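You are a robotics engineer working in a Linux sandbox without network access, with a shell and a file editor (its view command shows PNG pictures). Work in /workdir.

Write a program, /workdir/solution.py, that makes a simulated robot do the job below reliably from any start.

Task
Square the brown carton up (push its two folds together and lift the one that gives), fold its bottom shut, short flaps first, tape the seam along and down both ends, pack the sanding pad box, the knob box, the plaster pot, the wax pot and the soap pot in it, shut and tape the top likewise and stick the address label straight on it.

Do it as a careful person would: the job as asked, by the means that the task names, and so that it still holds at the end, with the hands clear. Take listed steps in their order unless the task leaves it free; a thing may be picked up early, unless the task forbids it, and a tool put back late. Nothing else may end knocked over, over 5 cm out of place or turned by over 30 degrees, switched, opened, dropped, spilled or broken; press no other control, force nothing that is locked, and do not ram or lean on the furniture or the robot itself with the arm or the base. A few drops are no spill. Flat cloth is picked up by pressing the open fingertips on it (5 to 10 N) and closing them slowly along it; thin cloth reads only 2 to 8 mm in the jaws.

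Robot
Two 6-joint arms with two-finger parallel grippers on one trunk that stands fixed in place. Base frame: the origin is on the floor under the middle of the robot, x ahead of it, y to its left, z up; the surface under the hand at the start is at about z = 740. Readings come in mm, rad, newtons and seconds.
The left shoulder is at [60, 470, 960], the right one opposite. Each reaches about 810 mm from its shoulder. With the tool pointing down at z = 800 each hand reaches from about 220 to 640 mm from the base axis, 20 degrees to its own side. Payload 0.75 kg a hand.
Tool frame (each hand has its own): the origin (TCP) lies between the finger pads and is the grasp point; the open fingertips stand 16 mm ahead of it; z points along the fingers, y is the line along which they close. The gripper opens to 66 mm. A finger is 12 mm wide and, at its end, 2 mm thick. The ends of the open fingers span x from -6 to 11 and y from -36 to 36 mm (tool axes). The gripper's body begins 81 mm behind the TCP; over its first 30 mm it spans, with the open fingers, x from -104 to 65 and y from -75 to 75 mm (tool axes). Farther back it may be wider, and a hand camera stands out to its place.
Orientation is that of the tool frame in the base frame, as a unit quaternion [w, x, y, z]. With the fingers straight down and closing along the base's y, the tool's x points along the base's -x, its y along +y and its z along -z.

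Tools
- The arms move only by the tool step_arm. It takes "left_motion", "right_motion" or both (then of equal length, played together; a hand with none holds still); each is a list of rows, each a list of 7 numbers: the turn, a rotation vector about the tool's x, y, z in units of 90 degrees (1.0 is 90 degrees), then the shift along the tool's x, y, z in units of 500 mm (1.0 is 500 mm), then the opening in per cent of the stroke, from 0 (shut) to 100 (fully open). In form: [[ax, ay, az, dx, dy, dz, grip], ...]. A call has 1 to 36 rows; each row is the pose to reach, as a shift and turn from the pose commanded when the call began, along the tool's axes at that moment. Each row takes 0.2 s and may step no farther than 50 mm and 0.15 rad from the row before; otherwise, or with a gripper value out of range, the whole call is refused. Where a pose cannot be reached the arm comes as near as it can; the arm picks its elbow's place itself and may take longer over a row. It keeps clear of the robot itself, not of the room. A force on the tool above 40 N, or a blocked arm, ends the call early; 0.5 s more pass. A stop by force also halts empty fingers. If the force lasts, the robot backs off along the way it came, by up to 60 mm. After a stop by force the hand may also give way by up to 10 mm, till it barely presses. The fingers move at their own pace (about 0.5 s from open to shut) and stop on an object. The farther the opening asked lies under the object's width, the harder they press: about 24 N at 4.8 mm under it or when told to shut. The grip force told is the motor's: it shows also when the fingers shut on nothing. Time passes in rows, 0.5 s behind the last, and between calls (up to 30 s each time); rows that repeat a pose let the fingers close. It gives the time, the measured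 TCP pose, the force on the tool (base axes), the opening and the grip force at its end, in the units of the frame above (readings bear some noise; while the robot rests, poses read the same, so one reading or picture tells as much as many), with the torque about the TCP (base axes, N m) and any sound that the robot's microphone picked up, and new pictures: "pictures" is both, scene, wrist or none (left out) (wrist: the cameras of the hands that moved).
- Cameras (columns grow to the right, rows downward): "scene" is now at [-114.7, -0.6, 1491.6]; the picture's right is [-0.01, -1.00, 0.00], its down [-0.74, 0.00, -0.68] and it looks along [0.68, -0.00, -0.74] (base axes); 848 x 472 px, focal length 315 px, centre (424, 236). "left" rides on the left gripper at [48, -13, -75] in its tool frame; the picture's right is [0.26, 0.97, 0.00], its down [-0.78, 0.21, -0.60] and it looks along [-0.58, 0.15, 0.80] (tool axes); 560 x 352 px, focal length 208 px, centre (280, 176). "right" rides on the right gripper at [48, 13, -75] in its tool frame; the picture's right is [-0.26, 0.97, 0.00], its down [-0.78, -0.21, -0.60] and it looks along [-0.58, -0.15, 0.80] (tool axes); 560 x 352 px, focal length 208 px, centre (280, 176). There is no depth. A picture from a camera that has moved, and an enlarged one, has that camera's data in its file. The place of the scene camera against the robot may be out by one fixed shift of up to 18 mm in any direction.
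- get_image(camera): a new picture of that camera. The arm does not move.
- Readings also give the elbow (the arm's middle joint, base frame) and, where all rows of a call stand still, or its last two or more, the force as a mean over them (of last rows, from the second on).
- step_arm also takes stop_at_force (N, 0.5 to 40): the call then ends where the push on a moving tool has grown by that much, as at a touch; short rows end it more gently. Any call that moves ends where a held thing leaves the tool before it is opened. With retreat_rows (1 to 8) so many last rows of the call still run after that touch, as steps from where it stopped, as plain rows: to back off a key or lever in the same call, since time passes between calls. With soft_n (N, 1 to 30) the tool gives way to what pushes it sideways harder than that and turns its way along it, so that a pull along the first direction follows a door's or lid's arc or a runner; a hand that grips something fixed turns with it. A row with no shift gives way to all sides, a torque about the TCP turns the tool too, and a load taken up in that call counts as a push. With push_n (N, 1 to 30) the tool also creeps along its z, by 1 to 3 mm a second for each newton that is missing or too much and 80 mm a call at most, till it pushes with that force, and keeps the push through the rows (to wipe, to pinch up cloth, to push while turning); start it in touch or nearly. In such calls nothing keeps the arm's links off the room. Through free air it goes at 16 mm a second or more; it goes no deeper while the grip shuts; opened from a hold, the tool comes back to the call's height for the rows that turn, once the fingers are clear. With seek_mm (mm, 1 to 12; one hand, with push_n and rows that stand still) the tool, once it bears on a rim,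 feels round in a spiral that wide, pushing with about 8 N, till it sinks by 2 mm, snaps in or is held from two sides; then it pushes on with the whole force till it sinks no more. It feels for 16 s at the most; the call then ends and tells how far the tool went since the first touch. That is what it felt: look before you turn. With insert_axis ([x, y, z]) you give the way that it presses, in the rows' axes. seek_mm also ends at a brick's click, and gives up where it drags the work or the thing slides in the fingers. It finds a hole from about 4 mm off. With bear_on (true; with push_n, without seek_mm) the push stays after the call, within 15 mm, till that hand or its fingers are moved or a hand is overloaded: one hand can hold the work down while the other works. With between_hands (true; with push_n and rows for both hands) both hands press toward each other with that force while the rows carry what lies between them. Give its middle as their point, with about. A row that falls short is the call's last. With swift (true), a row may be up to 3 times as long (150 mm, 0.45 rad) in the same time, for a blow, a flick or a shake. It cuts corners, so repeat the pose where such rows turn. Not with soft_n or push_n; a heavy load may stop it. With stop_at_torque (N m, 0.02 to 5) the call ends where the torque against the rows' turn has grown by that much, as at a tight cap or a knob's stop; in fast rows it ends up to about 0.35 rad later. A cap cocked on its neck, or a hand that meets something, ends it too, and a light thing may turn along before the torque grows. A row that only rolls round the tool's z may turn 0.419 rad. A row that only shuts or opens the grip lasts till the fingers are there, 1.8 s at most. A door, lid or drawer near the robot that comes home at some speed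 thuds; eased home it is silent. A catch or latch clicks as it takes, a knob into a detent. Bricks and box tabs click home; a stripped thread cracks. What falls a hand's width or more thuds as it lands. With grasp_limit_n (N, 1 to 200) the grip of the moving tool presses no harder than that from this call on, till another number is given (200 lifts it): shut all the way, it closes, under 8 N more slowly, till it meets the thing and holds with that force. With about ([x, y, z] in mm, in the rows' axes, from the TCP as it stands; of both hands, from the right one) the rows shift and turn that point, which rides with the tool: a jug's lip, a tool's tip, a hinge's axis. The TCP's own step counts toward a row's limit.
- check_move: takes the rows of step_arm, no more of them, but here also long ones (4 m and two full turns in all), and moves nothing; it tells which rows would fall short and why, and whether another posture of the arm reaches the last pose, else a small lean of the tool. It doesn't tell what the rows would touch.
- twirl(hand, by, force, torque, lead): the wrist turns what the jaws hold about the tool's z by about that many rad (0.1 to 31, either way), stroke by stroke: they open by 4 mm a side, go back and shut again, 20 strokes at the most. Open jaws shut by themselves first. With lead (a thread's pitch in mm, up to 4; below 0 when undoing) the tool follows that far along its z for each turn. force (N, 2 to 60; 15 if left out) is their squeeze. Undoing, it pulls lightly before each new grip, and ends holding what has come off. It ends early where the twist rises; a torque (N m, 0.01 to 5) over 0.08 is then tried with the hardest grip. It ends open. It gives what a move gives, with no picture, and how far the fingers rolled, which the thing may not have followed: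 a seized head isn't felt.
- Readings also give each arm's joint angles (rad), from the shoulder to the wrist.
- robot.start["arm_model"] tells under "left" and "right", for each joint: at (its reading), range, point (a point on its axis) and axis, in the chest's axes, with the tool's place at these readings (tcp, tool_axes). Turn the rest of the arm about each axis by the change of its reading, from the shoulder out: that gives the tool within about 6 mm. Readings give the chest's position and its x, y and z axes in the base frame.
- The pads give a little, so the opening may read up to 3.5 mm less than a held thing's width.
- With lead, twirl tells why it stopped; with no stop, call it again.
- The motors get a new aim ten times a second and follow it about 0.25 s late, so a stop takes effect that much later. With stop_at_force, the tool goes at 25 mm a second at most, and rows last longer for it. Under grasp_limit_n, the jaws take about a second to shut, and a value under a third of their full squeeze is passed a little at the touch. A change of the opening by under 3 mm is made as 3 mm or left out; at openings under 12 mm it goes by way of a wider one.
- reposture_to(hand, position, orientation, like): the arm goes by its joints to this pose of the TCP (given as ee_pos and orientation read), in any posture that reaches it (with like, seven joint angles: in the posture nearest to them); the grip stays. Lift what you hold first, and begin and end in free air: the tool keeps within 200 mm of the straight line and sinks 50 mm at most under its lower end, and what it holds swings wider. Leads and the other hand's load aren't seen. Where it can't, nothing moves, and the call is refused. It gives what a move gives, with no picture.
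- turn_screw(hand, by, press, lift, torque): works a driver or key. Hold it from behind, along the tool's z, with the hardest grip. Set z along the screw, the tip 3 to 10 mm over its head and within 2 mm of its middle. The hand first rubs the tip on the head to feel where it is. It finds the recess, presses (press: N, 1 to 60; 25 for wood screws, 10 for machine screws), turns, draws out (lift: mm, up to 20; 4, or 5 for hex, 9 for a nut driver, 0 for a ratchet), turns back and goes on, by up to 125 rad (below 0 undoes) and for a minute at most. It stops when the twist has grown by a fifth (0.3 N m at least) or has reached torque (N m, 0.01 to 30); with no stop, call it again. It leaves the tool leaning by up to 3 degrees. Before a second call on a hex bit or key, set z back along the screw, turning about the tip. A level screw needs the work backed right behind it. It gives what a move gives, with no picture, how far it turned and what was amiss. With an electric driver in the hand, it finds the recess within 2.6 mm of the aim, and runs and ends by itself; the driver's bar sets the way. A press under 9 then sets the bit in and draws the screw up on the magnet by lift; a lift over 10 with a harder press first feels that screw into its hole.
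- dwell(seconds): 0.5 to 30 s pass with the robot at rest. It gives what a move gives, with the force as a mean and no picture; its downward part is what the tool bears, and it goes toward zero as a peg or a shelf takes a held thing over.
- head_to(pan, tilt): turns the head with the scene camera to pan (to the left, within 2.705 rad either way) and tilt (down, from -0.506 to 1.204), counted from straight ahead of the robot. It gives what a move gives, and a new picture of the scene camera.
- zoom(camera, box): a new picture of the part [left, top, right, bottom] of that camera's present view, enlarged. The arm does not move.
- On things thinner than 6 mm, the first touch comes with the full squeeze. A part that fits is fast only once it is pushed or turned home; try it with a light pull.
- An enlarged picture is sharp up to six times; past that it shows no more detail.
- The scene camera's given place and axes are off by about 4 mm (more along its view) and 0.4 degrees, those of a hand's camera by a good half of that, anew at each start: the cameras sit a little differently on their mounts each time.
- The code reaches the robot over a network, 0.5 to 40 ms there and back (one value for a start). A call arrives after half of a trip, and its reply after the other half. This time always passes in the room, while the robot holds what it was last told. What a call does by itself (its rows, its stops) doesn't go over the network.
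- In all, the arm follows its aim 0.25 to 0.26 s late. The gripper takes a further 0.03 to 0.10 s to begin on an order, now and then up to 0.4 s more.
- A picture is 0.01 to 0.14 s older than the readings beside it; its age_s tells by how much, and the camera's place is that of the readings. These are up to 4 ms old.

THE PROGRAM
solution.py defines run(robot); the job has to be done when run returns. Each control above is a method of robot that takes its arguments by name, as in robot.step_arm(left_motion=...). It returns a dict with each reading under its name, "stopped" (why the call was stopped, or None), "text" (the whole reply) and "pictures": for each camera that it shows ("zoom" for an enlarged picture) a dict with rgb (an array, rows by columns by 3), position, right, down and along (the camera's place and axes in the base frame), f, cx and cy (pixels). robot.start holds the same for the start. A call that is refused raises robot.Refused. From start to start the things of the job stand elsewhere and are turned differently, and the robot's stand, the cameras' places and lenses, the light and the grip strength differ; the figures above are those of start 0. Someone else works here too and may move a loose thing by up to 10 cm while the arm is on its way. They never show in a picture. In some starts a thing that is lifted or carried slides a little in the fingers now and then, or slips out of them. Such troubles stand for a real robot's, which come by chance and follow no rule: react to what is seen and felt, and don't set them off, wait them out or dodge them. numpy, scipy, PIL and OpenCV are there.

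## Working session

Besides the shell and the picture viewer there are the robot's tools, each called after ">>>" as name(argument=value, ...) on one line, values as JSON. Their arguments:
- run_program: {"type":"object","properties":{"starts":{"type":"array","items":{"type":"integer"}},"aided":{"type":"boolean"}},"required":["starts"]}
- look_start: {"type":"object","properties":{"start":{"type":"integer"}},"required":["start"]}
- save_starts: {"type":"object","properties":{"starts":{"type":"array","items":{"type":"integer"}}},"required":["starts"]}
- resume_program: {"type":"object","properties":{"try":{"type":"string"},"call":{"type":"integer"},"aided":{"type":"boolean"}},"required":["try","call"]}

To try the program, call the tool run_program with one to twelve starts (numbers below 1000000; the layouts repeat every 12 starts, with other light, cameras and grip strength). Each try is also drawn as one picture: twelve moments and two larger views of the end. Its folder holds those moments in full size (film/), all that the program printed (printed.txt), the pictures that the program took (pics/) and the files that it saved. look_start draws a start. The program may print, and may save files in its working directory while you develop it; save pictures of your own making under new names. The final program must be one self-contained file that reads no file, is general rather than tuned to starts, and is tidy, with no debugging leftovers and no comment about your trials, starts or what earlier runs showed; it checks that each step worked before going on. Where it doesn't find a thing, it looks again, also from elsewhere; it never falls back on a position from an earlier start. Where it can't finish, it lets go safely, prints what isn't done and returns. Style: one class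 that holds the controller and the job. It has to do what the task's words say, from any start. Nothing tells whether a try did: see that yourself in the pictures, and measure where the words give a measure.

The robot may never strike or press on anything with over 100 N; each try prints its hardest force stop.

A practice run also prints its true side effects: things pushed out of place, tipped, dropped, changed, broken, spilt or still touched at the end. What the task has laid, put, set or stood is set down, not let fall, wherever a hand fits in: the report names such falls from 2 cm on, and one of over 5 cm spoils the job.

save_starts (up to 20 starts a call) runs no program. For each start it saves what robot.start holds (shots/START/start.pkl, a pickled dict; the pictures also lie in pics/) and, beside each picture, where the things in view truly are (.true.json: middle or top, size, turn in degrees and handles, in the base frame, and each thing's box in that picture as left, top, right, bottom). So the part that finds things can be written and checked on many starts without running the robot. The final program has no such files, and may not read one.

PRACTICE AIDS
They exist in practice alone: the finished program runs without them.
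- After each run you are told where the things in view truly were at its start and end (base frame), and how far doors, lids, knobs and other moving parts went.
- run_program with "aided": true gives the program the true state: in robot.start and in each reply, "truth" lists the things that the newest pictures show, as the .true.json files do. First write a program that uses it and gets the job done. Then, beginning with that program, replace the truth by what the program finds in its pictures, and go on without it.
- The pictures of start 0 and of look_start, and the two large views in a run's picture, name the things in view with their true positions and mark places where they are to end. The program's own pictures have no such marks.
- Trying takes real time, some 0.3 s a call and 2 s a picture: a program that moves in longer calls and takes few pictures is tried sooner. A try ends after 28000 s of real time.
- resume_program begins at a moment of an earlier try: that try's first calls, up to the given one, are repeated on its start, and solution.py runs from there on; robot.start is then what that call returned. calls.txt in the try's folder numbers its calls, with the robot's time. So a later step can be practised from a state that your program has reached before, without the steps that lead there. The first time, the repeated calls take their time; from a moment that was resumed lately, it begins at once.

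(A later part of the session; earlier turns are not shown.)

View /workdir/tmp/m.jpg

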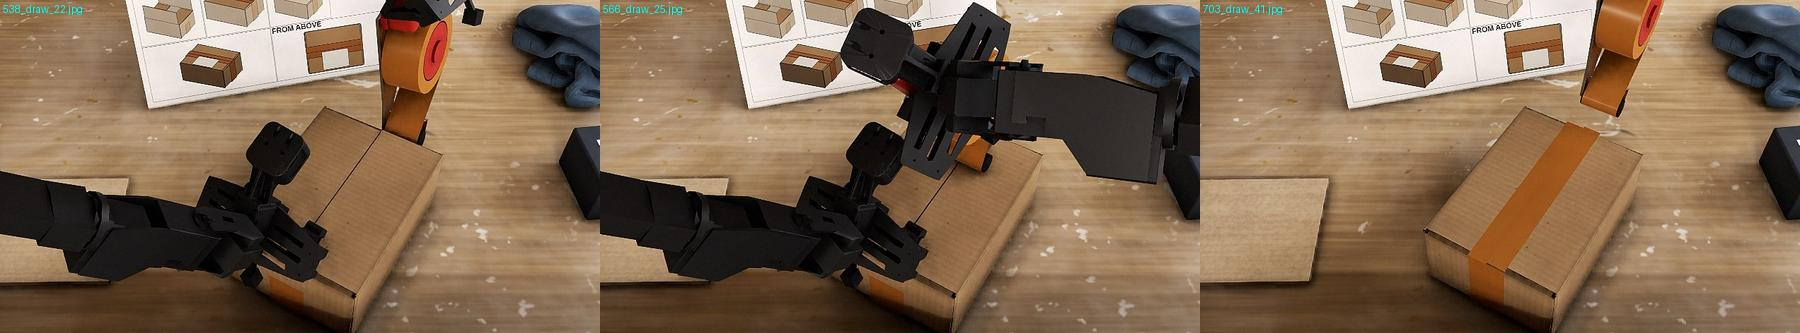

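```bash
cd /workdir && ls && wc -l src/*.py dev/*.py
```

```text
__pycache__
dev
pics
runs
shots
solution.py
src
start0
tmp
    57 src/00_head.py
   191 src/10_math.py
   175 src/20_control.py
   146 src/30_sight.py
   170 src/40_find.py
   107 src/50_square.py
   180 src/55_fold.py
   111 src/60_tape.py
   152 src/70_pack.py
     4 src/90_run.py
    18 dev/cal.py
    67 dev/cal2.py
    43 dev/cal3.py
    15 dev/calo.py
   100 dev/dry.py
     2 dev/e1.py
     2 dev/e2.py
    14 dev/e3.py
     5 dev/ed.py
    45 dev/geo.py
    93 dev/harness.py
    18 dev/lay.py
     6 dev/lays.py
   230 dev/lib.py
    13 dev/lk.py
     9 dev/mont.py
    18 dev/off.py
    11 dev/ov.py
    16 dev/ov2.py
    24 dev/pk.py
    41 dev/pk2.py
    22 dev/rect.py
    47 dev/st.py
     9 dev/t.py
    11 dev/t2.py
     5 dev/t3.py
    38 dev/t4.py
    10 dev/t5.py
    22 dev/t6.py
    10 dev/t7.py
    22 dev/vk.py
    14 dev/vk2.py
     8 dev/vk3.py
  2301 total
```

```bash
cd /workdir && cat src/00_head.py src/10_math.py src/20_control.py
```

```text
"""Make up a carton, pack it, tape it shut and label it with a two-armed robot.

Lengths are in mm, forces in N and angles in degrees; only joint angles are in rad.
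"""
import re
from collections import namedtuple
from itertools import product
from types import SimpleNamespace

import cv2
import numpy as np
from scipy.optimize import least_squares
from scipy.spatial.transform import Rotation

X, Y, Z = np.eye(3)
HANDS = ('left', 'right')
SIDE = {'left': 1, 'right': -1}
TABLE = 740.0
WALL, FLAP, CARD = 103.5, 85.5, 3.5      # the carton's height, and what upright or shut flaps add to it
BOTTOM_UP, UPRIGHT = 83.0, 0.0           # how much higher the carton stands on its flaps, and on its bottom
WORK_AZIMUTH = -39.0                     # turned so, and at these places, both arms reach all of the carton
WORK_PLACE = {BOTTOM_UP: np.array([398.0, -44.0]), UPRIGHT: np.array([405.0, -34.0])}

# The goods. place is where each goes in the carton: along, across and above the table. The hand barely fits
# between the flaps, so it points in at yaw from the carton's length and at lean from the vertical.
Thing = namedtuple('Thing', 'name size round colour place yaw lean', defaults=(None,) * 4)
GOODS = (Thing('sanding pad box', (85, 50, 34), False, (70, 110, 55), (69, 0, 7), 0, 28),
         Thing('knob box', (50, 45, 40), False, (150, 52, 40), (72, 0, 41), 0, 28),
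         Thing('plaster pot', (54, 54, 62), True, (212, 204, 186), (-3, 38, 3.5), 58, 32),
         Thing('wax pot', (54, 54, 40), True, (198, 160, 60), (-61, -2, 7), 5, -8),
         Thing('soap pot', (42, 42, 68), True, (66, 115, 160), (-3, -37, 3.5), -61, 27))
BOARD = TABLE + 9                        # the goods stand on it

# The tape gun, in its own axes: x from the handle to the head, z along the roll's axle.
HANDLE, ROLLER, ROLL = np.array([[-48.0, -18.5, 0.0], [141.5, -50.5, 0.0], [38.0, 9.5, 0.0]])
GUN_PARTS = ((Thing('roll', (106, 106, 56), True), (38, 9.5, -29)),
             (Thing('handle', (130, 22, 43), False), (-88, -18.5, -29)))
RED, ORANGE, WHITE = (165, 35, 30), (175, 100, 35), (225, 222, 220)

# The arms.
SHOULDER = np.array([60.0, 470.0, 960.0])
UPPER_ARM = np.array([59.55, 0.0, 300.0])
FOREARM, WRIST_TO_TOOL = 300.0, 199.7
SPAN = 597.0                                          # the most that is asked from the shoulder to the wrist
TOOL_IN_WRIST = np.array([[0.0, 0, 1], [0, 1, 0], [-1, 0, 0]])
JOINT_MIN = np.array([-3.0, -1.77, 0.35, -3.0, 0.15, -3.0])   # short of a straight elbow or wrist
JOINT_MAX = np.array([3.0, 1.17, 3.05, 3.0, 2.15, 3.0])
DEAD_BAND = np.array([4, 10, 5, 3, 2, 6]) / 1000      # rad that a joint trails its command
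STIFFNESS = np.array([55, 280, 280, 25, 100, 25.0])   # N m per rad
FINGERTIP = np.array([2.0, 0.0, 16.0])                # in the tool's axes
STILL = 1.0                                           # seconds until a picture shows a moved arm at rest
PARKED = np.radians([-30, -35, 130, 0, 85, 0])
CALIBRATION_POSES = np.radians([
    [34, 44, 43, -20, 95, -118], [38, -9, 127, -28, 30, -89], [9, 1, 112, 13, 65, -72],
    [55, 5, 105, -30, 73, -33], [30, 25, 76, 35, 98, 31], [21, 17, 107, 64, 38, 64],
    [25, 35, 58, 25, 82, 134]])

# A pose of the tool with the opening (per cent) and the force to exert; None keeps the last value.
Way = namedtuple('Way', 'p R grip push', defaults=(None,) * 4)
# A picture and its camera; the columns of axes are right, down and along.
View = namedtuple('View', 'rgb origin axes f centre')
# How a thing looks, in its own axes: its edges, and points of it that have a colour.
Shape = namedtuple('Shape', 'lines spots colour', defaults=(None, None))
# The pose of the lifted tape gun in the tool's axes.
GUN_IN_HAND = Way(np.array([46.8, -18.0, 30.8]), np.array([[0.6756, 0, 0.7373], [0, -1, 0], [0.7373, 0, -0.6756]]))


class Trouble(Exception):
    """A step of the job did not work."""


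class Stopped(Trouble):
    """A move did not run to its end."""


def vec(*values):
    return np.array(values, float)


def unit(v):
    return np.asarray(v, float) / np.linalg.norm(v)


def turn(axis, degrees):
    return Rotation.from_rotvec(unit(axis) * np.radians(degrees)).as_matrix()


def rotvec(R):
    return Rotation.from_matrix(R).as_rotvec()


def from_rotvec(v):
    return Rotation.from_rotvec(v).as_matrix()


def heading(azimuth, dip=0.0):
    """The direction at this azimuth (from x to the left) and this far below the horizontal."""
    a, d = np.radians([azimuth, dip])
    return vec(np.cos(a) * np.cos(d), np.sin(a) * np.cos(d), -np.sin(d))


def azimuth_of(v):
    return float(np.degrees(np.arctan2(v[1], v[0])))


def wrap(degrees, period=360.0):
    return (degrees + period / 2) % period - period / 2


def frame(z, x=None, y=None):
    """The axes whose z is given and whose x (or y) lies as near as it can to the given one."""
    z = unit(z)
    x = unit(np.cross(y, z) if x is None else x - z * (z @ x))
    return np.c_[x, np.cross(z, x), z]


def tip_at(p, R, grip=None, push=None, point=FINGERTIP):
    """The way point that brings this point of the tool to p."""
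    return Way(np.asarray(p, float) - R @ point, R, grip, push)


def about(i, rad):
    """The rotation about coordinate axis i."""
    c, s, j, k = np.cos(rad), np.sin(rad), (i + 1) % 3, (i + 2) % 3
    R = np.eye(3)
    R[j, j], R[j, k], R[k, j], R[k, k] = c, -s, s, c
    return R


def forward(hand, q):
    """The tool's pose at these joint angles."""
    s = -SIDE[hand]
    upper = about(2, s * q[0]) @ about(1, q[1])
    fore = upper @ about(1, q[2] - np.pi / 2)
    last = fore @ about(0, s * q[3]) @ about(1, q[4]) @ about(0, s * q[5])
    wrist = SHOULDER * vec(1, -s, 1) + upper @ UPPER_ARM + fore[:, 0] * FOREARM
    return wrist + last[:, 0] * WRIST_TO_TOOL, last @ TOOL_IN_WRIST


def inverse(hand, p, R):
    """The joint angles for a pose, with the elbow up and the wrist bent down; limits are not looked at."""
    s = -SIDE[hand]
    wrist = p - R[:, 2] * WRIST_TO_TOOL - SHOULDER * vec(1, -s, 1)
    swivel, out = np.arctan2(wrist[1], wrist[0]), np.hypot(wrist[0], wrist[1])
    upper, span = np.linalg.norm(UPPER_ARM), np.linalg.norm(wrist)
    cosine = (upper ** 2 + span ** 2 - FOREARM ** 2) / (2 * upper * span)
    if abs(cosine) > 1:
        raise Trouble(f'the {hand} arm cannot reach {np.round(p)}')
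    lean = np.arctan2(out, wrist[2]) - np.arccos(cosine) - np.arctan2(UPPER_ARM[0], UPPER_ARM[2])
    elbow = about(1, lean) @ UPPER_ARM
    pitch = np.arctan2(elbow[2] - wrist[2], out - elbow[0])
    M = (about(2, swivel) @ about(1, pitch)).T @ R @ TOOL_IN_WRIST.T
    return vec(s * swivel, lean, pitch + np.pi / 2 - lean, s * np.arctan2(M[1, 0], -M[2, 0]),
               np.arccos(np.clip(M[0, 0], -1, 1)), s * np.arctan2(M[0, 1], M[0, 2]))


def lean_into_reach(hand, way, point=0 * Z):
    """The way point, leant a little about this point of the tool where the arm would be stretched out."""
    pivot = way.p + way.R @ point
    wrist, shoulder = way.p - way.R[:, 2] * WRIST_TO_TOOL - pivot, SHOULDER * vec(1, SIDE[hand], 1) - pivot
    a, b = np.linalg.norm(wrist), np.linalg.norm(shoulder)
    now, most = np.arccos(np.clip(vec(wrist @ shoulder, (a * a + b * b - SPAN ** 2) / 2) / (a * b), -1, 1))
    if now <= most:
        return way
    R = from_rotvec(unit(np.cross(wrist, shoulder)) * min(now - most, 0.2)) @ way.R
    return way._replace(p=pivot - R @ point, R=R)


def ease(hand, path):
    """How far, in rad, the arm stays from its limits along a path; below zero it cannot follow it."""
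    poses = [path[0][:2]]
    for way in path[1:]:
        p, R = poses[-1]
        spin = rotvec(R.T @ way.R)
        count = int(max(np.linalg.norm(way.p - p) / 25, np.linalg.norm(spin) / 0.12)) + 1
        poses += [(p + f * (way.p - p), R @ from_rotvec(f * spin)) for f in np.arange(1, count + 1) / count]
    try:
        q = np.unwrap([inverse(hand, *lean_into_reach(hand, Way(p, R))[:2]) for p, R in poses], axis=0)
    except Trouble:
        return -1.0
    return min((q - JOINT_MIN).min(), (JOINT_MAX - q).min())


def jacobian(hand, q, point):
    """The shift in m of a point of the tool for each rad of each joint."""
    places = np.array([p + R @ point for p, R in (forward(hand, q + d) for d in np.eye(7, 6) * 1e-5)])
    return (places[:6] - places[6]).T * 100


def project(view, points):
    d = (np.asarray(points, float) - view.origin) @ view.axes
    return view.centre + view.f * d[..., :2] / np.maximum(d[..., 2:], 1e-3)


def cast(view, pixels, z):
    """Where the rays through these pixels meet the height z."""
    d = (np.asarray(pixels, float) - view.centre) / view.f
    d = np.concatenate([d, np.ones_like(d[..., :1])], -1) @ view.axes.T
    return view.origin + d * ((z - view.origin[2]) / d[..., 2])[..., None]


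def sample(image, pixels):
    """The image at a two-dimensional array of pixel places; zero outside it."""
    return cv2.remap(image, pixels.astype(np.float32) - 0.5, None, cv2.INTER_LINEAR)


def chain(*points):
    """The lines from each point to the next."""
    return list(zip(points, points[1:]))


def ring(centre, radius, first=0.0, last=360.0, count=12):
    return [centre + radius * heading(azimuth) for azimuth in np.linspace(first, last, count + 1)]


def rectangle(centre, length, width):
    return [centre + vec(x * length, y * width, 0) / 2 for x, y in ((-1, -1), (1, -1), (1, 1), (-1, 1), (-1, -1))]


def box_edges(corners, eye):
    """The edges that are seen from eye of an upright box with these top corners round the z axis."""
    lines = chain(*corners)
    for a, b in chain(*corners):
        if (eye - a)[:2] @ (a + b)[:2] > 0:
            lines += chain(a, a - a * Z, b - b * Z, b)
    return lines


def hand_outline(gap):
    """Points on the underside of the gripper, in the tool's axes."""
    fingers = [(x * (6 + back / 3), y * (gap / 2 + 2 + 0.36 * back), -back)
               for x, y, back in product((-1, 0, 1), (-1, 1), range(0, 80, 10))]
    rail = product((-24, 20), range(-75, 76, 15), [-88])
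    cameras = [*product((38, 63), (-25, 0, 25), [-82]), *product([-103], (-22, 22), [-112])]
    return FINGERTIP + [*fingers, *rail, *cameras]


def room_round(things, points):
    """How near a set of points comes to any of these pairs of a standing thing and its pose."""
    room = np.inf
    for thing, pose in things:
        x, y, z = np.moveaxis((points - pose.p) @ pose.R, -1, 0)
        length, width, height = thing.size
        beside = np.hypot(x, y) - length / 2 if thing.round else np.maximum(abs(x) - length / 2, abs(y) - width / 2)
        room = np.minimum(room, np.maximum(beside, z - height).min(-1))
    return room


class Packer:
    """The controller of both arms, the robot's sight and the job."""

    def __init__(self, robot):
        self.robot = robot
        self.reading = robot.start
        self.scene_error = np.zeros(6)
        self.carton = None   # where the carton was last seen or put
        self.gun = None      # where the gun belongs, while it is in the hand
        self.arms = {}
        for hand in HANDS:
            self.arms[hand] = SimpleNamespace(offset=np.zeros(6), mount=np.zeros(6), bias=np.zeros(6), grip=100.0,
                                              load=None, weight=0.0, contact=np.zeros(3))
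            self.adopt_pose(hand)

    # ---------------------------------------------------------------- arm control

    def call(self, control, **arguments):
        reply = getattr(self.robot, control)(**arguments)
        if 'left_ee_pos' in reply:
            self.reading = reply
        return reply

    def read_pose(self, hand):
        w, x, y, z = self.reading[hand + '_orientation']
        return vec(*self.reading[hand + '_ee_pos']), Rotation.from_quat([x, y, z, w]).as_matrix()

    def read_joints(self, hand):
        return np.delete(vec(*self.reading[hand + '_joint angles']), 2)

    def joints(self, hand):
        """The true joint angles."""
        return self.read_joints(hand) + self.arms[hand].offset

    def pose(self, hand):
        """The true pose of the tool."""
        p, R = self.read_pose(hand)
        (p0, R0), (p1, R1) = forward(hand, self.read_joints(hand)), forward(hand, self.joints(hand))
        return p + p1 - p0, R1 @ R0.T @ R

    def point(self, hand, point=FINGERTIP):
        p, R = self.pose(hand)
        return p + R @ point

    def width(self, hand):
        return self.reading[hand + '_grip_width']

    def adopt_pose(self, hand):
        """Take the measured pose as the commanded one, as the robot does after a stop."""
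        arm = self.arms[hand]
        arm.command = self.read_pose(hand)
        arm.way = Way(*self.pose(hand), arm.grip, np.zeros(3))
        arm.q = inverse(hand, arm.way.p, arm.way.R)
        arm.trend, arm.bias = np.zeros((2, 6))

    def command_for(self, hand, way):
        """The command that brings the soft, rubbing joints to a way point with its force."""
        arm = self.arms[hand]
        way = lean_into_reach(hand, way, arm.contact)
        q = inverse(hand, way.p, way.R)
        arm.trend = np.clip(arm.trend + (q - arm.q) / 0.002, -1, 1)
        arm.q, arm.way, arm.grip = q, way, way.grip
        q = q - arm.offset + arm.bias + DEAD_BAND * arm.trend
        if way.push.any() or arm.weight:
            q = q + jacobian(hand, arm.q, arm.contact).T @ (way.push + arm.weight * Z) / STIFFNESS
        arm.command = forward(hand, q)
        return arm.command

    def rows_through(self, paths, step, swing, ramp):
        """Way points for the hands, cut into rows that run together."""
        rows = {hand: [self.arms[hand].way] for hand in paths}
        for i in range(max(map(len, paths.values()))):
            legs, count = {}, 1
            for hand, path in paths.items():
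                old = rows[hand][-1]
                new = Way(*(o if n is None else n for o, n in zip(old, path[min(i, len(path) - 1)])))
                legs[hand] = old, new, rotvec(old.R.T @ new.R)
                need = (np.linalg.norm(new.p - old.p) / step, np.degrees(np.linalg.norm(legs[hand][2])) / swing,
                        np.linalg.norm(new.push - old.push) / 6)
                count = max(count, int(np.ceil(max(need) - 1e-6)))
            for hand, (old, new, spin) in legs.items():
                for f in np.arange(1, count + 1) / count:
                    rows[hand].append(Way(old.p + f * (new.p - old.p), old.R @ from_rotvec(f * spin),
                                          old.grip + f * (new.grip - old.grip) if ramp else new.grip,
                                          old.push + f * (new.push - old.push)))
        return {hand: path[1:] for hand, path in rows.items()}

    def motion(self, hand, ways):
        """Way points as the rows of step_arm."""
        p0, R0 = self.arms[hand].command
        commands = [(*self.command_for(hand, way), way.grip) for way in ways]
        return [np.r_[rotvec(R0.T @ R) / (np.pi / 2), (p - p0) @ R0 / 500, grip].tolist() for p, R, grip in commands]

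    def move(self, left=None, right=None, step=30.0, swing=6.5, ramp=False, **options):
        """Move through way points in straight lines."""
        paths = {hand: [path] if isinstance(path, Way) else path
                 for hand, path in zip(HANDS, (left, right)) if path is not None}
        rows = self.rows_through(paths, step, swing, ramp)
        while count := min(map(len, rows.values())):
            motions = {hand + '_motion': self.motion(hand, ways[:36]) for hand, ways in rows.items()}
            reply, done = self.call('step_arm', **motions, **options), 36
            lost = re.search(r'row (\d+) \((\w+) hand\): the held thing left', reply['stopped'] or '')
            if lost and not self.arms[lost[2]].load:   # only a flap has left the open fingers
                rows = {hand: rows.get(hand, count * [arm.way]) for hand, arm in self.arms.items()}
                done = max(int(lost[1]) - 2, 0)
                for hand, arm in self.arms.items():
                    arm.command = self.read_pose(hand)
            elif reply['stopped'] or 'out of reach' in reply['text']:
                for hand in HANDS if reply['stopped'] else rows:
                    self.adopt_pose(hand)
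                raise Stopped(reply['stopped'] or 'an arm fell short')
            rows = {hand: ways[done:] for hand, ways in rows.items()}

    def shift(self, left=None, right=None, **options):
        ways = {hand: Way(self.arms[hand].way.p + by) for hand, by in zip(HANDS, (left, right)) if by is not None}
        self.move(**ways, **options)

    def settle(self, *hands, within=1.5, tries=3):
        """Close the loop on the measured joints until the hands stand where they are wanted."""
        for _ in range(tries):
            ways = {}
            for hand in hands:
                arm, (p, R) = self.arms[hand], self.pose(hand)
                if np.linalg.norm(p - arm.way.p) < within and np.linalg.norm(rotvec(R.T @ arm.way.R)) < 0.02:
                    continue
                error = np.clip(arm.q - inverse(hand, p, R), -0.03, 0.03)
                large = np.abs(error) > vec(1.2, 1.2, 1.5, 8, 3, 8) / 1000
                reverses = large & (np.sign(error) * arm.trend < 0.9)
                arm.bias = np.clip(arm.bias + large * np.where(reverses, 0.6, 0.9) * error, -0.04, 0.04)
                arm.trend = np.where(reverses, 0.8 * np.sign(error), arm.trend)
                ways[hand] = arm.way
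            if not ways:
                return
            self.move(**ways)

    def swing_to(self, left=None, right=None, grip=None):
        """Move the joints straight to these angles."""
        goals = {hand: q for hand, q in zip(HANDS, (left, right)) if q is not None}
        count = 1
        for hand, q in goals.items():
            poses = [forward(hand, c) for c in np.linspace(self.arms[hand].q, q, 21)]
            for (p0, R0), (p1, R1) in zip(poses, poses[1:]):
                need = max(np.linalg.norm(p1 - p0) / 36, np.linalg.norm(rotvec(R0.T @ R1)) / 0.12)
                count = max(count, int(np.ceil(20 * need)), int(np.abs(q - self.arms[hand].q).max() / 0.15))
        paths = {hand: [Way(*forward(hand, c), grip, np.zeros(3))
                        for c in np.linspace(self.arms[hand].q, q, count + 1)[1:]] for hand, q in goals.items()}
        self.move(**paths, step=40, swing=7.5)

    def enter(self, left=None, right=None, grip=None):
        """Swing the hands to the start of their paths, after checking that they can follow them."""
        paths = {hand: path for hand, path in zip(HANDS, (left, right)) if path is not None}
        if any(ease(hand, path) < 0 for hand, path in paths.items()):
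            raise Trouble('the work lies out of reach')
        self.swing_to(**{hand: inverse(hand, *lean_into_reach(hand, path[0])[:2]) for hand, path in paths.items()},
                      grip=grip)

    def park(self, *hands):
        self.swing_to(**{hand: PARKED for hand in hands or HANDS})

    @staticmethod
    def per_hand(stages):
        """A list of way points for both hands, as one path for each hand."""
        return {hand: [stage[hand] for stage in stages] for hand in stages[0]}

    def touch(self, hand, by, force=9.0):
        """Creep on until something is touched; tell whether it was."""
        try:
            self.shift(**{hand: by}, step=3, stop_at_force=force)
        except Stopped:
            return True
        return False

    def wait(self, seconds):
        self.call('dwell', seconds=seconds)
```

```bash
cd /workdir && cat src/30_sight.py src/40_find.py
```

```text
    # ---------------------------------------------------------------- cameras and calibration

    def picture(self, camera, box=None):
        """A new picture with the camera's place as the robot reads it."""
        if box is None:
            data = self.call('get_image', camera=camera)['pictures'][camera]
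        else:
            data = self.call('zoom', camera=camera, box=[int(b) for b in box])['pictures']['zoom']
        return self.view_of(data)

    @staticmethod
    def view_of(data):
        axes = np.array([data[name] for name in ('right', 'down', 'along')], float).T
        return View(data['rgb'], vec(*data['position']), axes, data['f'], vec(data['cx'], data['cy']))

    @staticmethod
    def true_scene_view(view, error):
        return view._replace(origin=view.origin + error[:3], axes=from_rotvec(error[3:]) @ view.axes)

    @staticmethod
    def true_hand_view(view, hand, q, offset, mount):
        (p0, R0), (p1, R1) = forward(hand, q), forward(hand, q + offset)
        return view._replace(origin=p1 + R1 @ ((view.origin - p0) @ R0 + mount[:3]),
                             axes=R1 @ from_rotvec(mount[3:]) @ R0.T @ view.axes)

    def box_round(self, points):
        """The part of the scene camera's picture that holds these points."""
        height, width = self.overview.rgb.shape[:2]
        pixels = project(self.true_scene_view(self.overview, self.scene_error), points)
        low, high = pixels.min(0), pixels.max(0)
        size = np.minimum(max(*((high - low) / (width, height)), 1 / 6), 1) * vec(width, height)
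        corner = np.clip((low + high - size) / 2, 0, (width, height) - size)
        return np.r_[corner, corner + size]

    def look_at(self, centre, size):
        """An enlarged picture of the space of this size round centre, by the scene camera."""
        corners = centre + np.array(list(product((-0.5, 0.5), repeat=3))) * size
        return self.true_scene_view(self.picture('scene', self.box_round(corners)), self.scene_error)

    def look_from(self, hand):
        self.wait(STILL)
        view, arm = self.picture(hand), self.arms[hand]
        return self.true_hand_view(view, hand, self.read_joints(hand), arm.offset, arm.mount)

    @staticmethod
    def texture(view, ground):
        """The fine pattern that a view shows at a grid of points, and where it is not hidden by the robot."""
        rgb = sample(view.rgb, project(view, ground))
        seen = cv2.morphologyEx(np.uint8((rgb[..., 0] > 45) & (rgb[..., 0] >= rgb[..., 2])),
                                cv2.MORPH_CLOSE, np.ones((7, 7)))
        grey = np.log(rgb.mean(-1, dtype=np.float32) + 25)
        return cv2.GaussianBlur(grey, (0, 0), 1) - cv2.GaussianBlur(grey, (0, 0), 5), seen

    def match_patches(self, view, ground, pattern, known, reach):
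        """Pairs of a pixel in a hand's view and the point of the map that looks the same."""
        half = 16
        own, seen = self.texture(view, ground)
        usable = cv2.erode(seen, np.ones((2 * half + 5,) * 2)) & known
        edge, pixels, points = half + reach, [], []
        for i, j in np.argwhere(usable[edge:-edge:18, edge:-edge:18]) * 18 + edge:
            likeness = cv2.matchTemplate(pattern[i - edge:i + edge + 1, j - edge:j + edge + 1],
                                         own[i - half:i + half + 1, j - half:j + half + 1], cv2.TM_CCOEFF_NORMED)
            a, b = np.unravel_index(likeness.argmax(), likeness.shape)
            if likeness[a, b] < 0.55 or min(a, b) < 1 or max(a, b) >= 2 * reach:
                continue
            lines = np.array([likeness[a - 1:a + 2, b], likeness[a, b - 1:b + 2]])
            sharpness = 2 * lines[:, 1] - lines[:, 0] - lines[:, 2]
            if sharpness.min() > 0.03:
                pixels.append(project(view, ground[i, j]))
                points.append(ground[i + a - reach, j + b - reach]
                              + np.r_[(lines[:, 2] - lines[:, 0]) / (2 * sharpness), 0])
        return np.reshape(pixels, (-1, 2)), np.reshape(points, (-1, 3))

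    def table_map(self, tiles, error):
        """A map of the table with a point per mm: the points, their pattern, and where that is known."""
        views = [self.true_scene_view(tile, error) for tile in tiles]
        ground = np.stack(np.broadcast_arrays(*np.ogrid[200:760, -620:620], TABLE), -1)
        flat = self.find_flat(views[0])
        if flat is not None:
            u, w, _ = np.moveaxis((ground - flat.p) @ flat.R, -1, 0)
            inside = (np.abs(w) < 135) & (u > -120) & (u < 291)
            ground[inside, 2] += np.interp(u[inside], [-120, 50], [7.5, 13.5])
        pattern, known = np.zeros(ground.shape[:2], np.float32), np.zeros(ground.shape[:2], np.uint8)
        for view in views:
            own, seen = self.texture(view, ground)
            seen = cv2.erode(seen, np.ones((25, 25)))
            pattern, known = np.where(seen, own, pattern), known | seen
        return ground, pattern, known

    def fit_errors(self, tiles, shots):
        """The errors of the scene camera, the joints and the hand cameras that make all views agree."""
        spread = np.r_[[12] * 3, [0.012] * 3, np.tile(np.r_[[0.04] * 6, [2] * 3, [0.004] * 3], 2)]

        def hand_view(x, hand, q, view):
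            offset, mount = (x * spread)[6:].reshape(2, 2, 6)[HANDS.index(hand)]
            return self.true_hand_view(view, hand, q, offset, mount)

        def misfit(x, pairs):
            scene = self.true_scene_view(tiles[0], (x * spread)[:6])
            return np.concatenate([project(hand_view(x, *shot), cast(scene, theirs, z)) - pixels
                                   for shot, pixels, theirs, z in pairs])

        x = np.zeros(len(spread))
        for reach, scales in ((45, np.geomspace(15, 1.5, 10)), (12, np.geomspace(2, 0.5, 6)), (5, [0.3] * 6)):
            ground, pattern, known = self.table_map(tiles, (x * spread)[:6])
            scene, pairs = self.true_scene_view(tiles[0], (x * spread)[:6]), []
            for shot in shots:
                pixels, points = self.match_patches(hand_view(x, *shot), ground, pattern, known, reach)
                pairs.append((shot, pixels, project(scene, points), points[:, 2]))
            for scale in scales:
                errors = misfit(x, pairs)
                weight = np.repeat(1 / np.hypot(scale, np.linalg.norm(errors, axis=1)), 2)
                slopes = np.stack([(misfit(x + d, pairs) - errors).ravel() for d in np.eye(len(x)) * 1e-4], 1) * 1e4
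                slopes *= weight[:, None]
                x = x - np.linalg.solve(slopes.T @ slopes + 4 * np.eye(len(x)),
                                        slopes.T @ (errors.ravel() * weight) + 4 * x)
        agreeing = [(np.linalg.norm(misfit(x, [pair]), axis=1) < 1).sum() for pair in pairs]
        self.dbg = slopes, spread, pairs, x, misfit
        return x * spread, np.reshape(agreeing, (-1, 2))

    def calibrate(self):
        """Measure how the readings are off, by comparing the hands' views of the table with the head's."""
        self.park()
        self.call('head_to', pan=0.0, tilt=0.88)
        self.wait(STILL)
        self.overview = self.picture('scene')
        for _ in range(3):
            tiles = [self.look_at(vec(x, y, TABLE), size) for x, y, size in (
                (450, 0, (480, 640, 0)), (360, 340, (280, 400, 0)), (360, -340, (280, 400, 0)),
                (360, 0, (280, 400, 0)), (610, 0, (280, 500, 0)))]
            shots = []
            for q in CALIBRATION_POSES:
                self.swing_to(q, q, grip=100.0)
                self.wait(STILL)
                shots += [(hand, self.read_joints(hand), self.picture(hand)) for hand in HANDS]
            self.park()
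            errors, agreeing = self.fit_errors(tiles, shots)
            if (agreeing > 25).sum(0).min() >= 5:
                self.scene_error = errors[:6]
                for hand, (offset, mount) in zip(HANDS, errors[6:].reshape(2, 2, 6)):
                    arm = self.arms[hand]
                    arm.offset, arm.mount, arm.q = offset, mount, arm.q + offset
                    arm.way = Way(*forward(hand, arm.q), arm.grip, np.zeros(3))
                return
        raise Trouble('the cameras could not be calibrated')


    # ---------------------------------------------------------------- finding things

    @staticmethod
    def edge_field(view, faint):
        """For each pixel the doubled direction of its edge, of length near one where the edge is clear."""
        image = cv2.GaussianBlur(np.log(view.rgb.astype(np.float32) + 30), (0, 0), 1)
        gx, gy = (cv2.Sobel(image, cv2.CV_32F, *order) / 8 for order in ((1, 0), (0, 1)))
        xx, yy, xy = (gx * gx).mean(-1), (gy * gy).mean(-1), (gx * gy).mean(-1)
        return np.stack([yy - xx, -2 * xy], -1) / (xx + yy + faint ** 2)[..., None]

    @staticmethod
    def edge_scores(view, field, lines):
        """How well each line (guesses by lines by two ends) runs along an edge: about 0 to 1."""
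        ends = project(view, lines)
        start, run = ends[:, :, 0], ends[:, :, 1] - ends[:, :, 0]
        pixels = start[:, :, None] + run[:, :, None] * np.linspace(0.06, 0.94, 10)[:, None]
        values = sample(field, pixels.reshape(len(lines), -1, 2)).reshape(pixels.shape).mean(2)
        doubled = 2 * np.arctan2(run[..., 1], run[..., 0])
        return values[..., 0] * np.cos(doubled) + values[..., 1] * np.sin(doubled)

    @staticmethod
    def likeness(view, colour, bridge=1):
        """For each pixel, from 0 to 1, how much it is like this colour; gaps so wide in pixels are bridged."""
        ratio = np.log(cv2.blur(view.rgb, (2, 2)).astype(np.float32) + 20) - np.log(np.float32(colour) + 20)
        brighter = ratio.mean(-1)
        like = np.exp(-((ratio - brighter[..., None]) ** 2).sum(-1) / 0.25 ** 2 - brighter ** 2 / 0.5 ** 2)
        return cv2.morphologyEx(like, cv2.MORPH_CLOSE, np.ones((bridge, bridge)))

    def fit(self, view, shape, guess, reach, yaw_reach, faint=0.03):
        """The place and yaw near a guess at which a shape agrees best with a view, and how well (0 to 1)."""
        lines, field = np.array(shape.lines, float), self.edge_field(view, faint)
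        size, pixel = np.ptp(lines[..., :2], axis=(0, 1)).max(), np.linalg.norm(guess.p - view.origin) / view.f
        likeness = None if shape.colour is None else self.likeness(view, shape.colour, int(4 / pixel) * 2 + 1)

        def agreement(blurred, places, R):
            score = self.edge_scores(view, blurred, lines @ R.T + places[:, None, None]).mean(1)
            if likeness is None:
                return score
            coloured = sample(likeness, project(view, np.array(shape.spots) @ R.T + places[:, None])).mean(1)
            return score * (0.1 + 0.9 * coloured)

        best, spans = vec(*guess.p[:2], azimuth_of(guess.R[:, 0])), vec(reach, reach, yaw_reach)
        for step in [step for step in (5.0, 2.0, 0.7) if step < reach / 2]:
            steps = vec(step, step, np.degrees(2 * step / size))
            grids = [b + np.arange(-(r // s), r // s + 1) * s for b, r, s in zip(best, spans, steps)]
            places = np.array(list(product(grids[0], grids[1], [guess.p[2]])))
            blurred = cv2.GaussianBlur(field, (0, 0), max(0.5 * step / pixel, 0.8))
            scores = np.array([agreement(blurred, places, turn(Z, yaw)) for yaw in grids[2]])
            i, j = np.unravel_index(scores.argmax(), scores.shape)
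            best, spans = vec(*places[j, :2], grids[2][i]), np.minimum(1.7 * steps, spans)
        return Way(vec(*best[:2], guess.p[2]), turn(Z, best[2])), scores[i, j]

    def found(self, view, shape, guess, reach, yaw_reach, least, faint=0.03):
        """The pose of a shape near a guess, or None where it agrees less than the least."""
        pose, score = self.fit(view, shape, guess, reach, yaw_reach, faint)
        return pose if score > least else None

    def search(self, name, centre, size, find, hand=None):
        """Find a thing in a space with the scene camera; failing that, look from above with a free hand."""
        pose = find(self.look_at(centre, size))
        if pose is None and hand:
            self.enter(**{hand: [Way(vec(min(centre[0], 480) - 130, centre[1], TABLE + 340), frame(-Z, x=-X))]})
            pose = find(self.look_from(hand))
            self.park(hand)
        if pose is None:
            raise Trouble(f'the {name} is not seen')
        return pose

    def find_flat(self, view):
        """The flat carton: the middle of its lowest long wall, with x towards the right fold."""
        lines, middle = [], vec(85, 0, 0)
        for w in (-1, 1):
            lines += chain((-117.5, 55 * w, 7.5), (-117.5, 131 * w, 7.5), (47.5, 131 * w, 13.5), (47.5, 55 * w, 13.5))
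            lines += chain((52.5, 55 * w, 13.5), (52.5, 135 * w, 13.5), (287.5, 135 * w, 13.5), (287.5, 55 * w, 13.5))
        pose = self.found(view, Shape(lines - middle), Way(vec(440, 0, TABLE), turn(Z, -90)), 150, 35, 0.4)
        return pose and Way(pose.p - pose.R @ middle, pose.R)

    def see_flat(self):
        return self.search('flat carton', vec(450, 0, TABLE), (480, 640, 0), self.find_flat, 'left')

    def see_sleeve(self):
        """The opened carton on its long wall: the place under its middle, and the angle of its short walls."""
        def shape(angle):
            lean, top = 85 * np.cos(np.radians(angle)) * X, (170 * np.sin(np.radians(angle)) + 5) * Z
            lines = chain(vec(-118, -135, 2) - lean, vec(118, -135, 2) - lean)
            lines += [(vec(x, -131, 8) - lean, vec(x, -131, -6) + top + lean) for x in (-122, 122)]
            lines += [(vec(x, -50, 0) + top + lean, vec(x, 50, 0) + top + lean) for x in (-123.5, 123.5)]
            return Shape(lines + chain(*rectangle(top + lean, 236, 270)))

        def find(view):
            fits = [(*self.fit(view, shape(angle), self.carton, 90, 20), angle) for angle in range(62, 100, 4)]
            pose, score, angle = max(fits, key=lambda fit: fit[1])
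            return (pose, angle) if score > 0.33 else None

        self.carton, angle = self.search('opened carton', self.carton.p + 90 * Z, (400, 480, 180), find, 'left')
        return angle

    def see_carton(self, height, hand='right', reach=110):
        """The standing carton, whose top edges are at this height."""
        def find(view):
            lines = box_edges(rectangle(height * Z, 247, 177), (view.origin - self.carton.p) @ self.carton.R)
            return self.found(view, Shape([(a, b) for a, b in lines if a[2] or b[2]]), self.carton, reach, reach / 4, 0.32)

        self.carton = self.search('carton', self.carton.p + height / 2 * Z, (290 + reach, 290 + reach, height), find, hand)
        return self.carton

    @staticmethod
    def shape_of(good, eye=None):
        """A good's top; with the camera's place in the good's axes, also what it sees of the sides."""
        length, width, height = good.size
        top = height * Z
        corners = ring(top, length / 2) if good.round else rectangle(top, length, width)
        lines = chain(*corners)
        if eye is not None and good.round:
            foot = ring(0 * Z, length / 2, azimuth_of(eye) - 88, azimuth_of(eye) + 88, 1)
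            lines += 2 * [(point, point + top) for point in foot]
        elif eye is not None:
            lines = box_edges(corners, eye)
        return Shape(lines, [top + f * (corner - top) for corner in corners for f in (0.5, 0.8)], good.colour)

    def fit_good(self, view, good, guess, reach, yaw_reach=10):
        shape = self.shape_of(good, (view.origin - guess.p) @ guess.R)
        return self.fit(view, shape, guess, reach, 0 if good.round else yaw_reach, 0.02)

    def find_good(self, view, good):
        """Where a good stands, or None."""
        guess = Way(vec(500, 390, BOARD), np.eye(3))
        if good.round:
            pose, score = self.fit_good(view, good, self.fit_good(view, good, guess, 240)[0], 6)
        else:
            rough, _ = self.fit(view, self.shape_of(good), guess, 240, 90)
            pose, score = max((self.fit_good(view, good, Way(rough.p, rough.R @ turn(Z, yaw)), 45) for yaw in (0, 90)),
                              key=lambda fit: fit[1])
        return pose if score > (0.45 if good.round else 0.2) else None

    def see_goods(self, goods):
        """Where those of these goods stand that are seen; the first has to be."""
        def find(view):
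            poses = {good: self.find_good(view, good) for good in goods}
            return poses[goods[0]] and {good: pose for good, pose in poses.items() if pose}

        return self.search(goods[0].name, vec(500, 390, BOARD + 30), (500, 440, 80), find, 'left')

    def find_gun(self, view):
        """The lying tape gun, or None."""
        top = ROLL + 25 * Z
        lines = chain(*ring(top, 53)) + chain(*ring(top, 36.5))
        lines += 3 * chain((-25, -8, -12), (-148, -8, -12)) + 3 * chain((-25, -27.5, 11), (-148, -27.5, 11))
        spots = ring(top, 26, count=6) + [vec(x, -18.5, 10) for x in range(-140, -40, 15)]
        return self.found(view, Shape(lines, spots, RED), Way(vec(440, -300, TABLE + 29), np.eye(3)), 160, 40, 0.25)

    def gun_below(self, gun):
        """Where the right hand, which is over the handle, sees the gun; None if it is not about there."""
        lines = [line for radius in (53, 36.5) for line in chain(*ring(ROLL + 25 * Z, radius, 130, 230, 5))]
        lines += 3 * [((-35, across, 11), (-145, across, 11)) for across in (-8, -29)]
        return self.found(self.look_from('right'), Shape(lines), gun, 14, 3, 0.6)

    def see_gun(self):
        return self.search('tape gun', vec(440, -320, TABLE + 30), (480, 360, 60), self.find_gun, 'right')

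    def find_label(self, view, guess, reach):
        """The address label, with x along it towards the top of its print, or None."""
        corners = rectangle(0 * Z, 114, 76)
        shape = Shape(chain(*corners), [0.9 * corner for corner in corners], WHITE)
        return self.found(view, shape, guess, reach, 40, 0.35, 0.06)

    def see_label(self, guess, reach):
        size = (130 + 2 * reach, 100 + 2 * reach, 0)
        return self.search('label', guess.p, size, lambda view: self.find_label(view, guess, reach), 'right')
```

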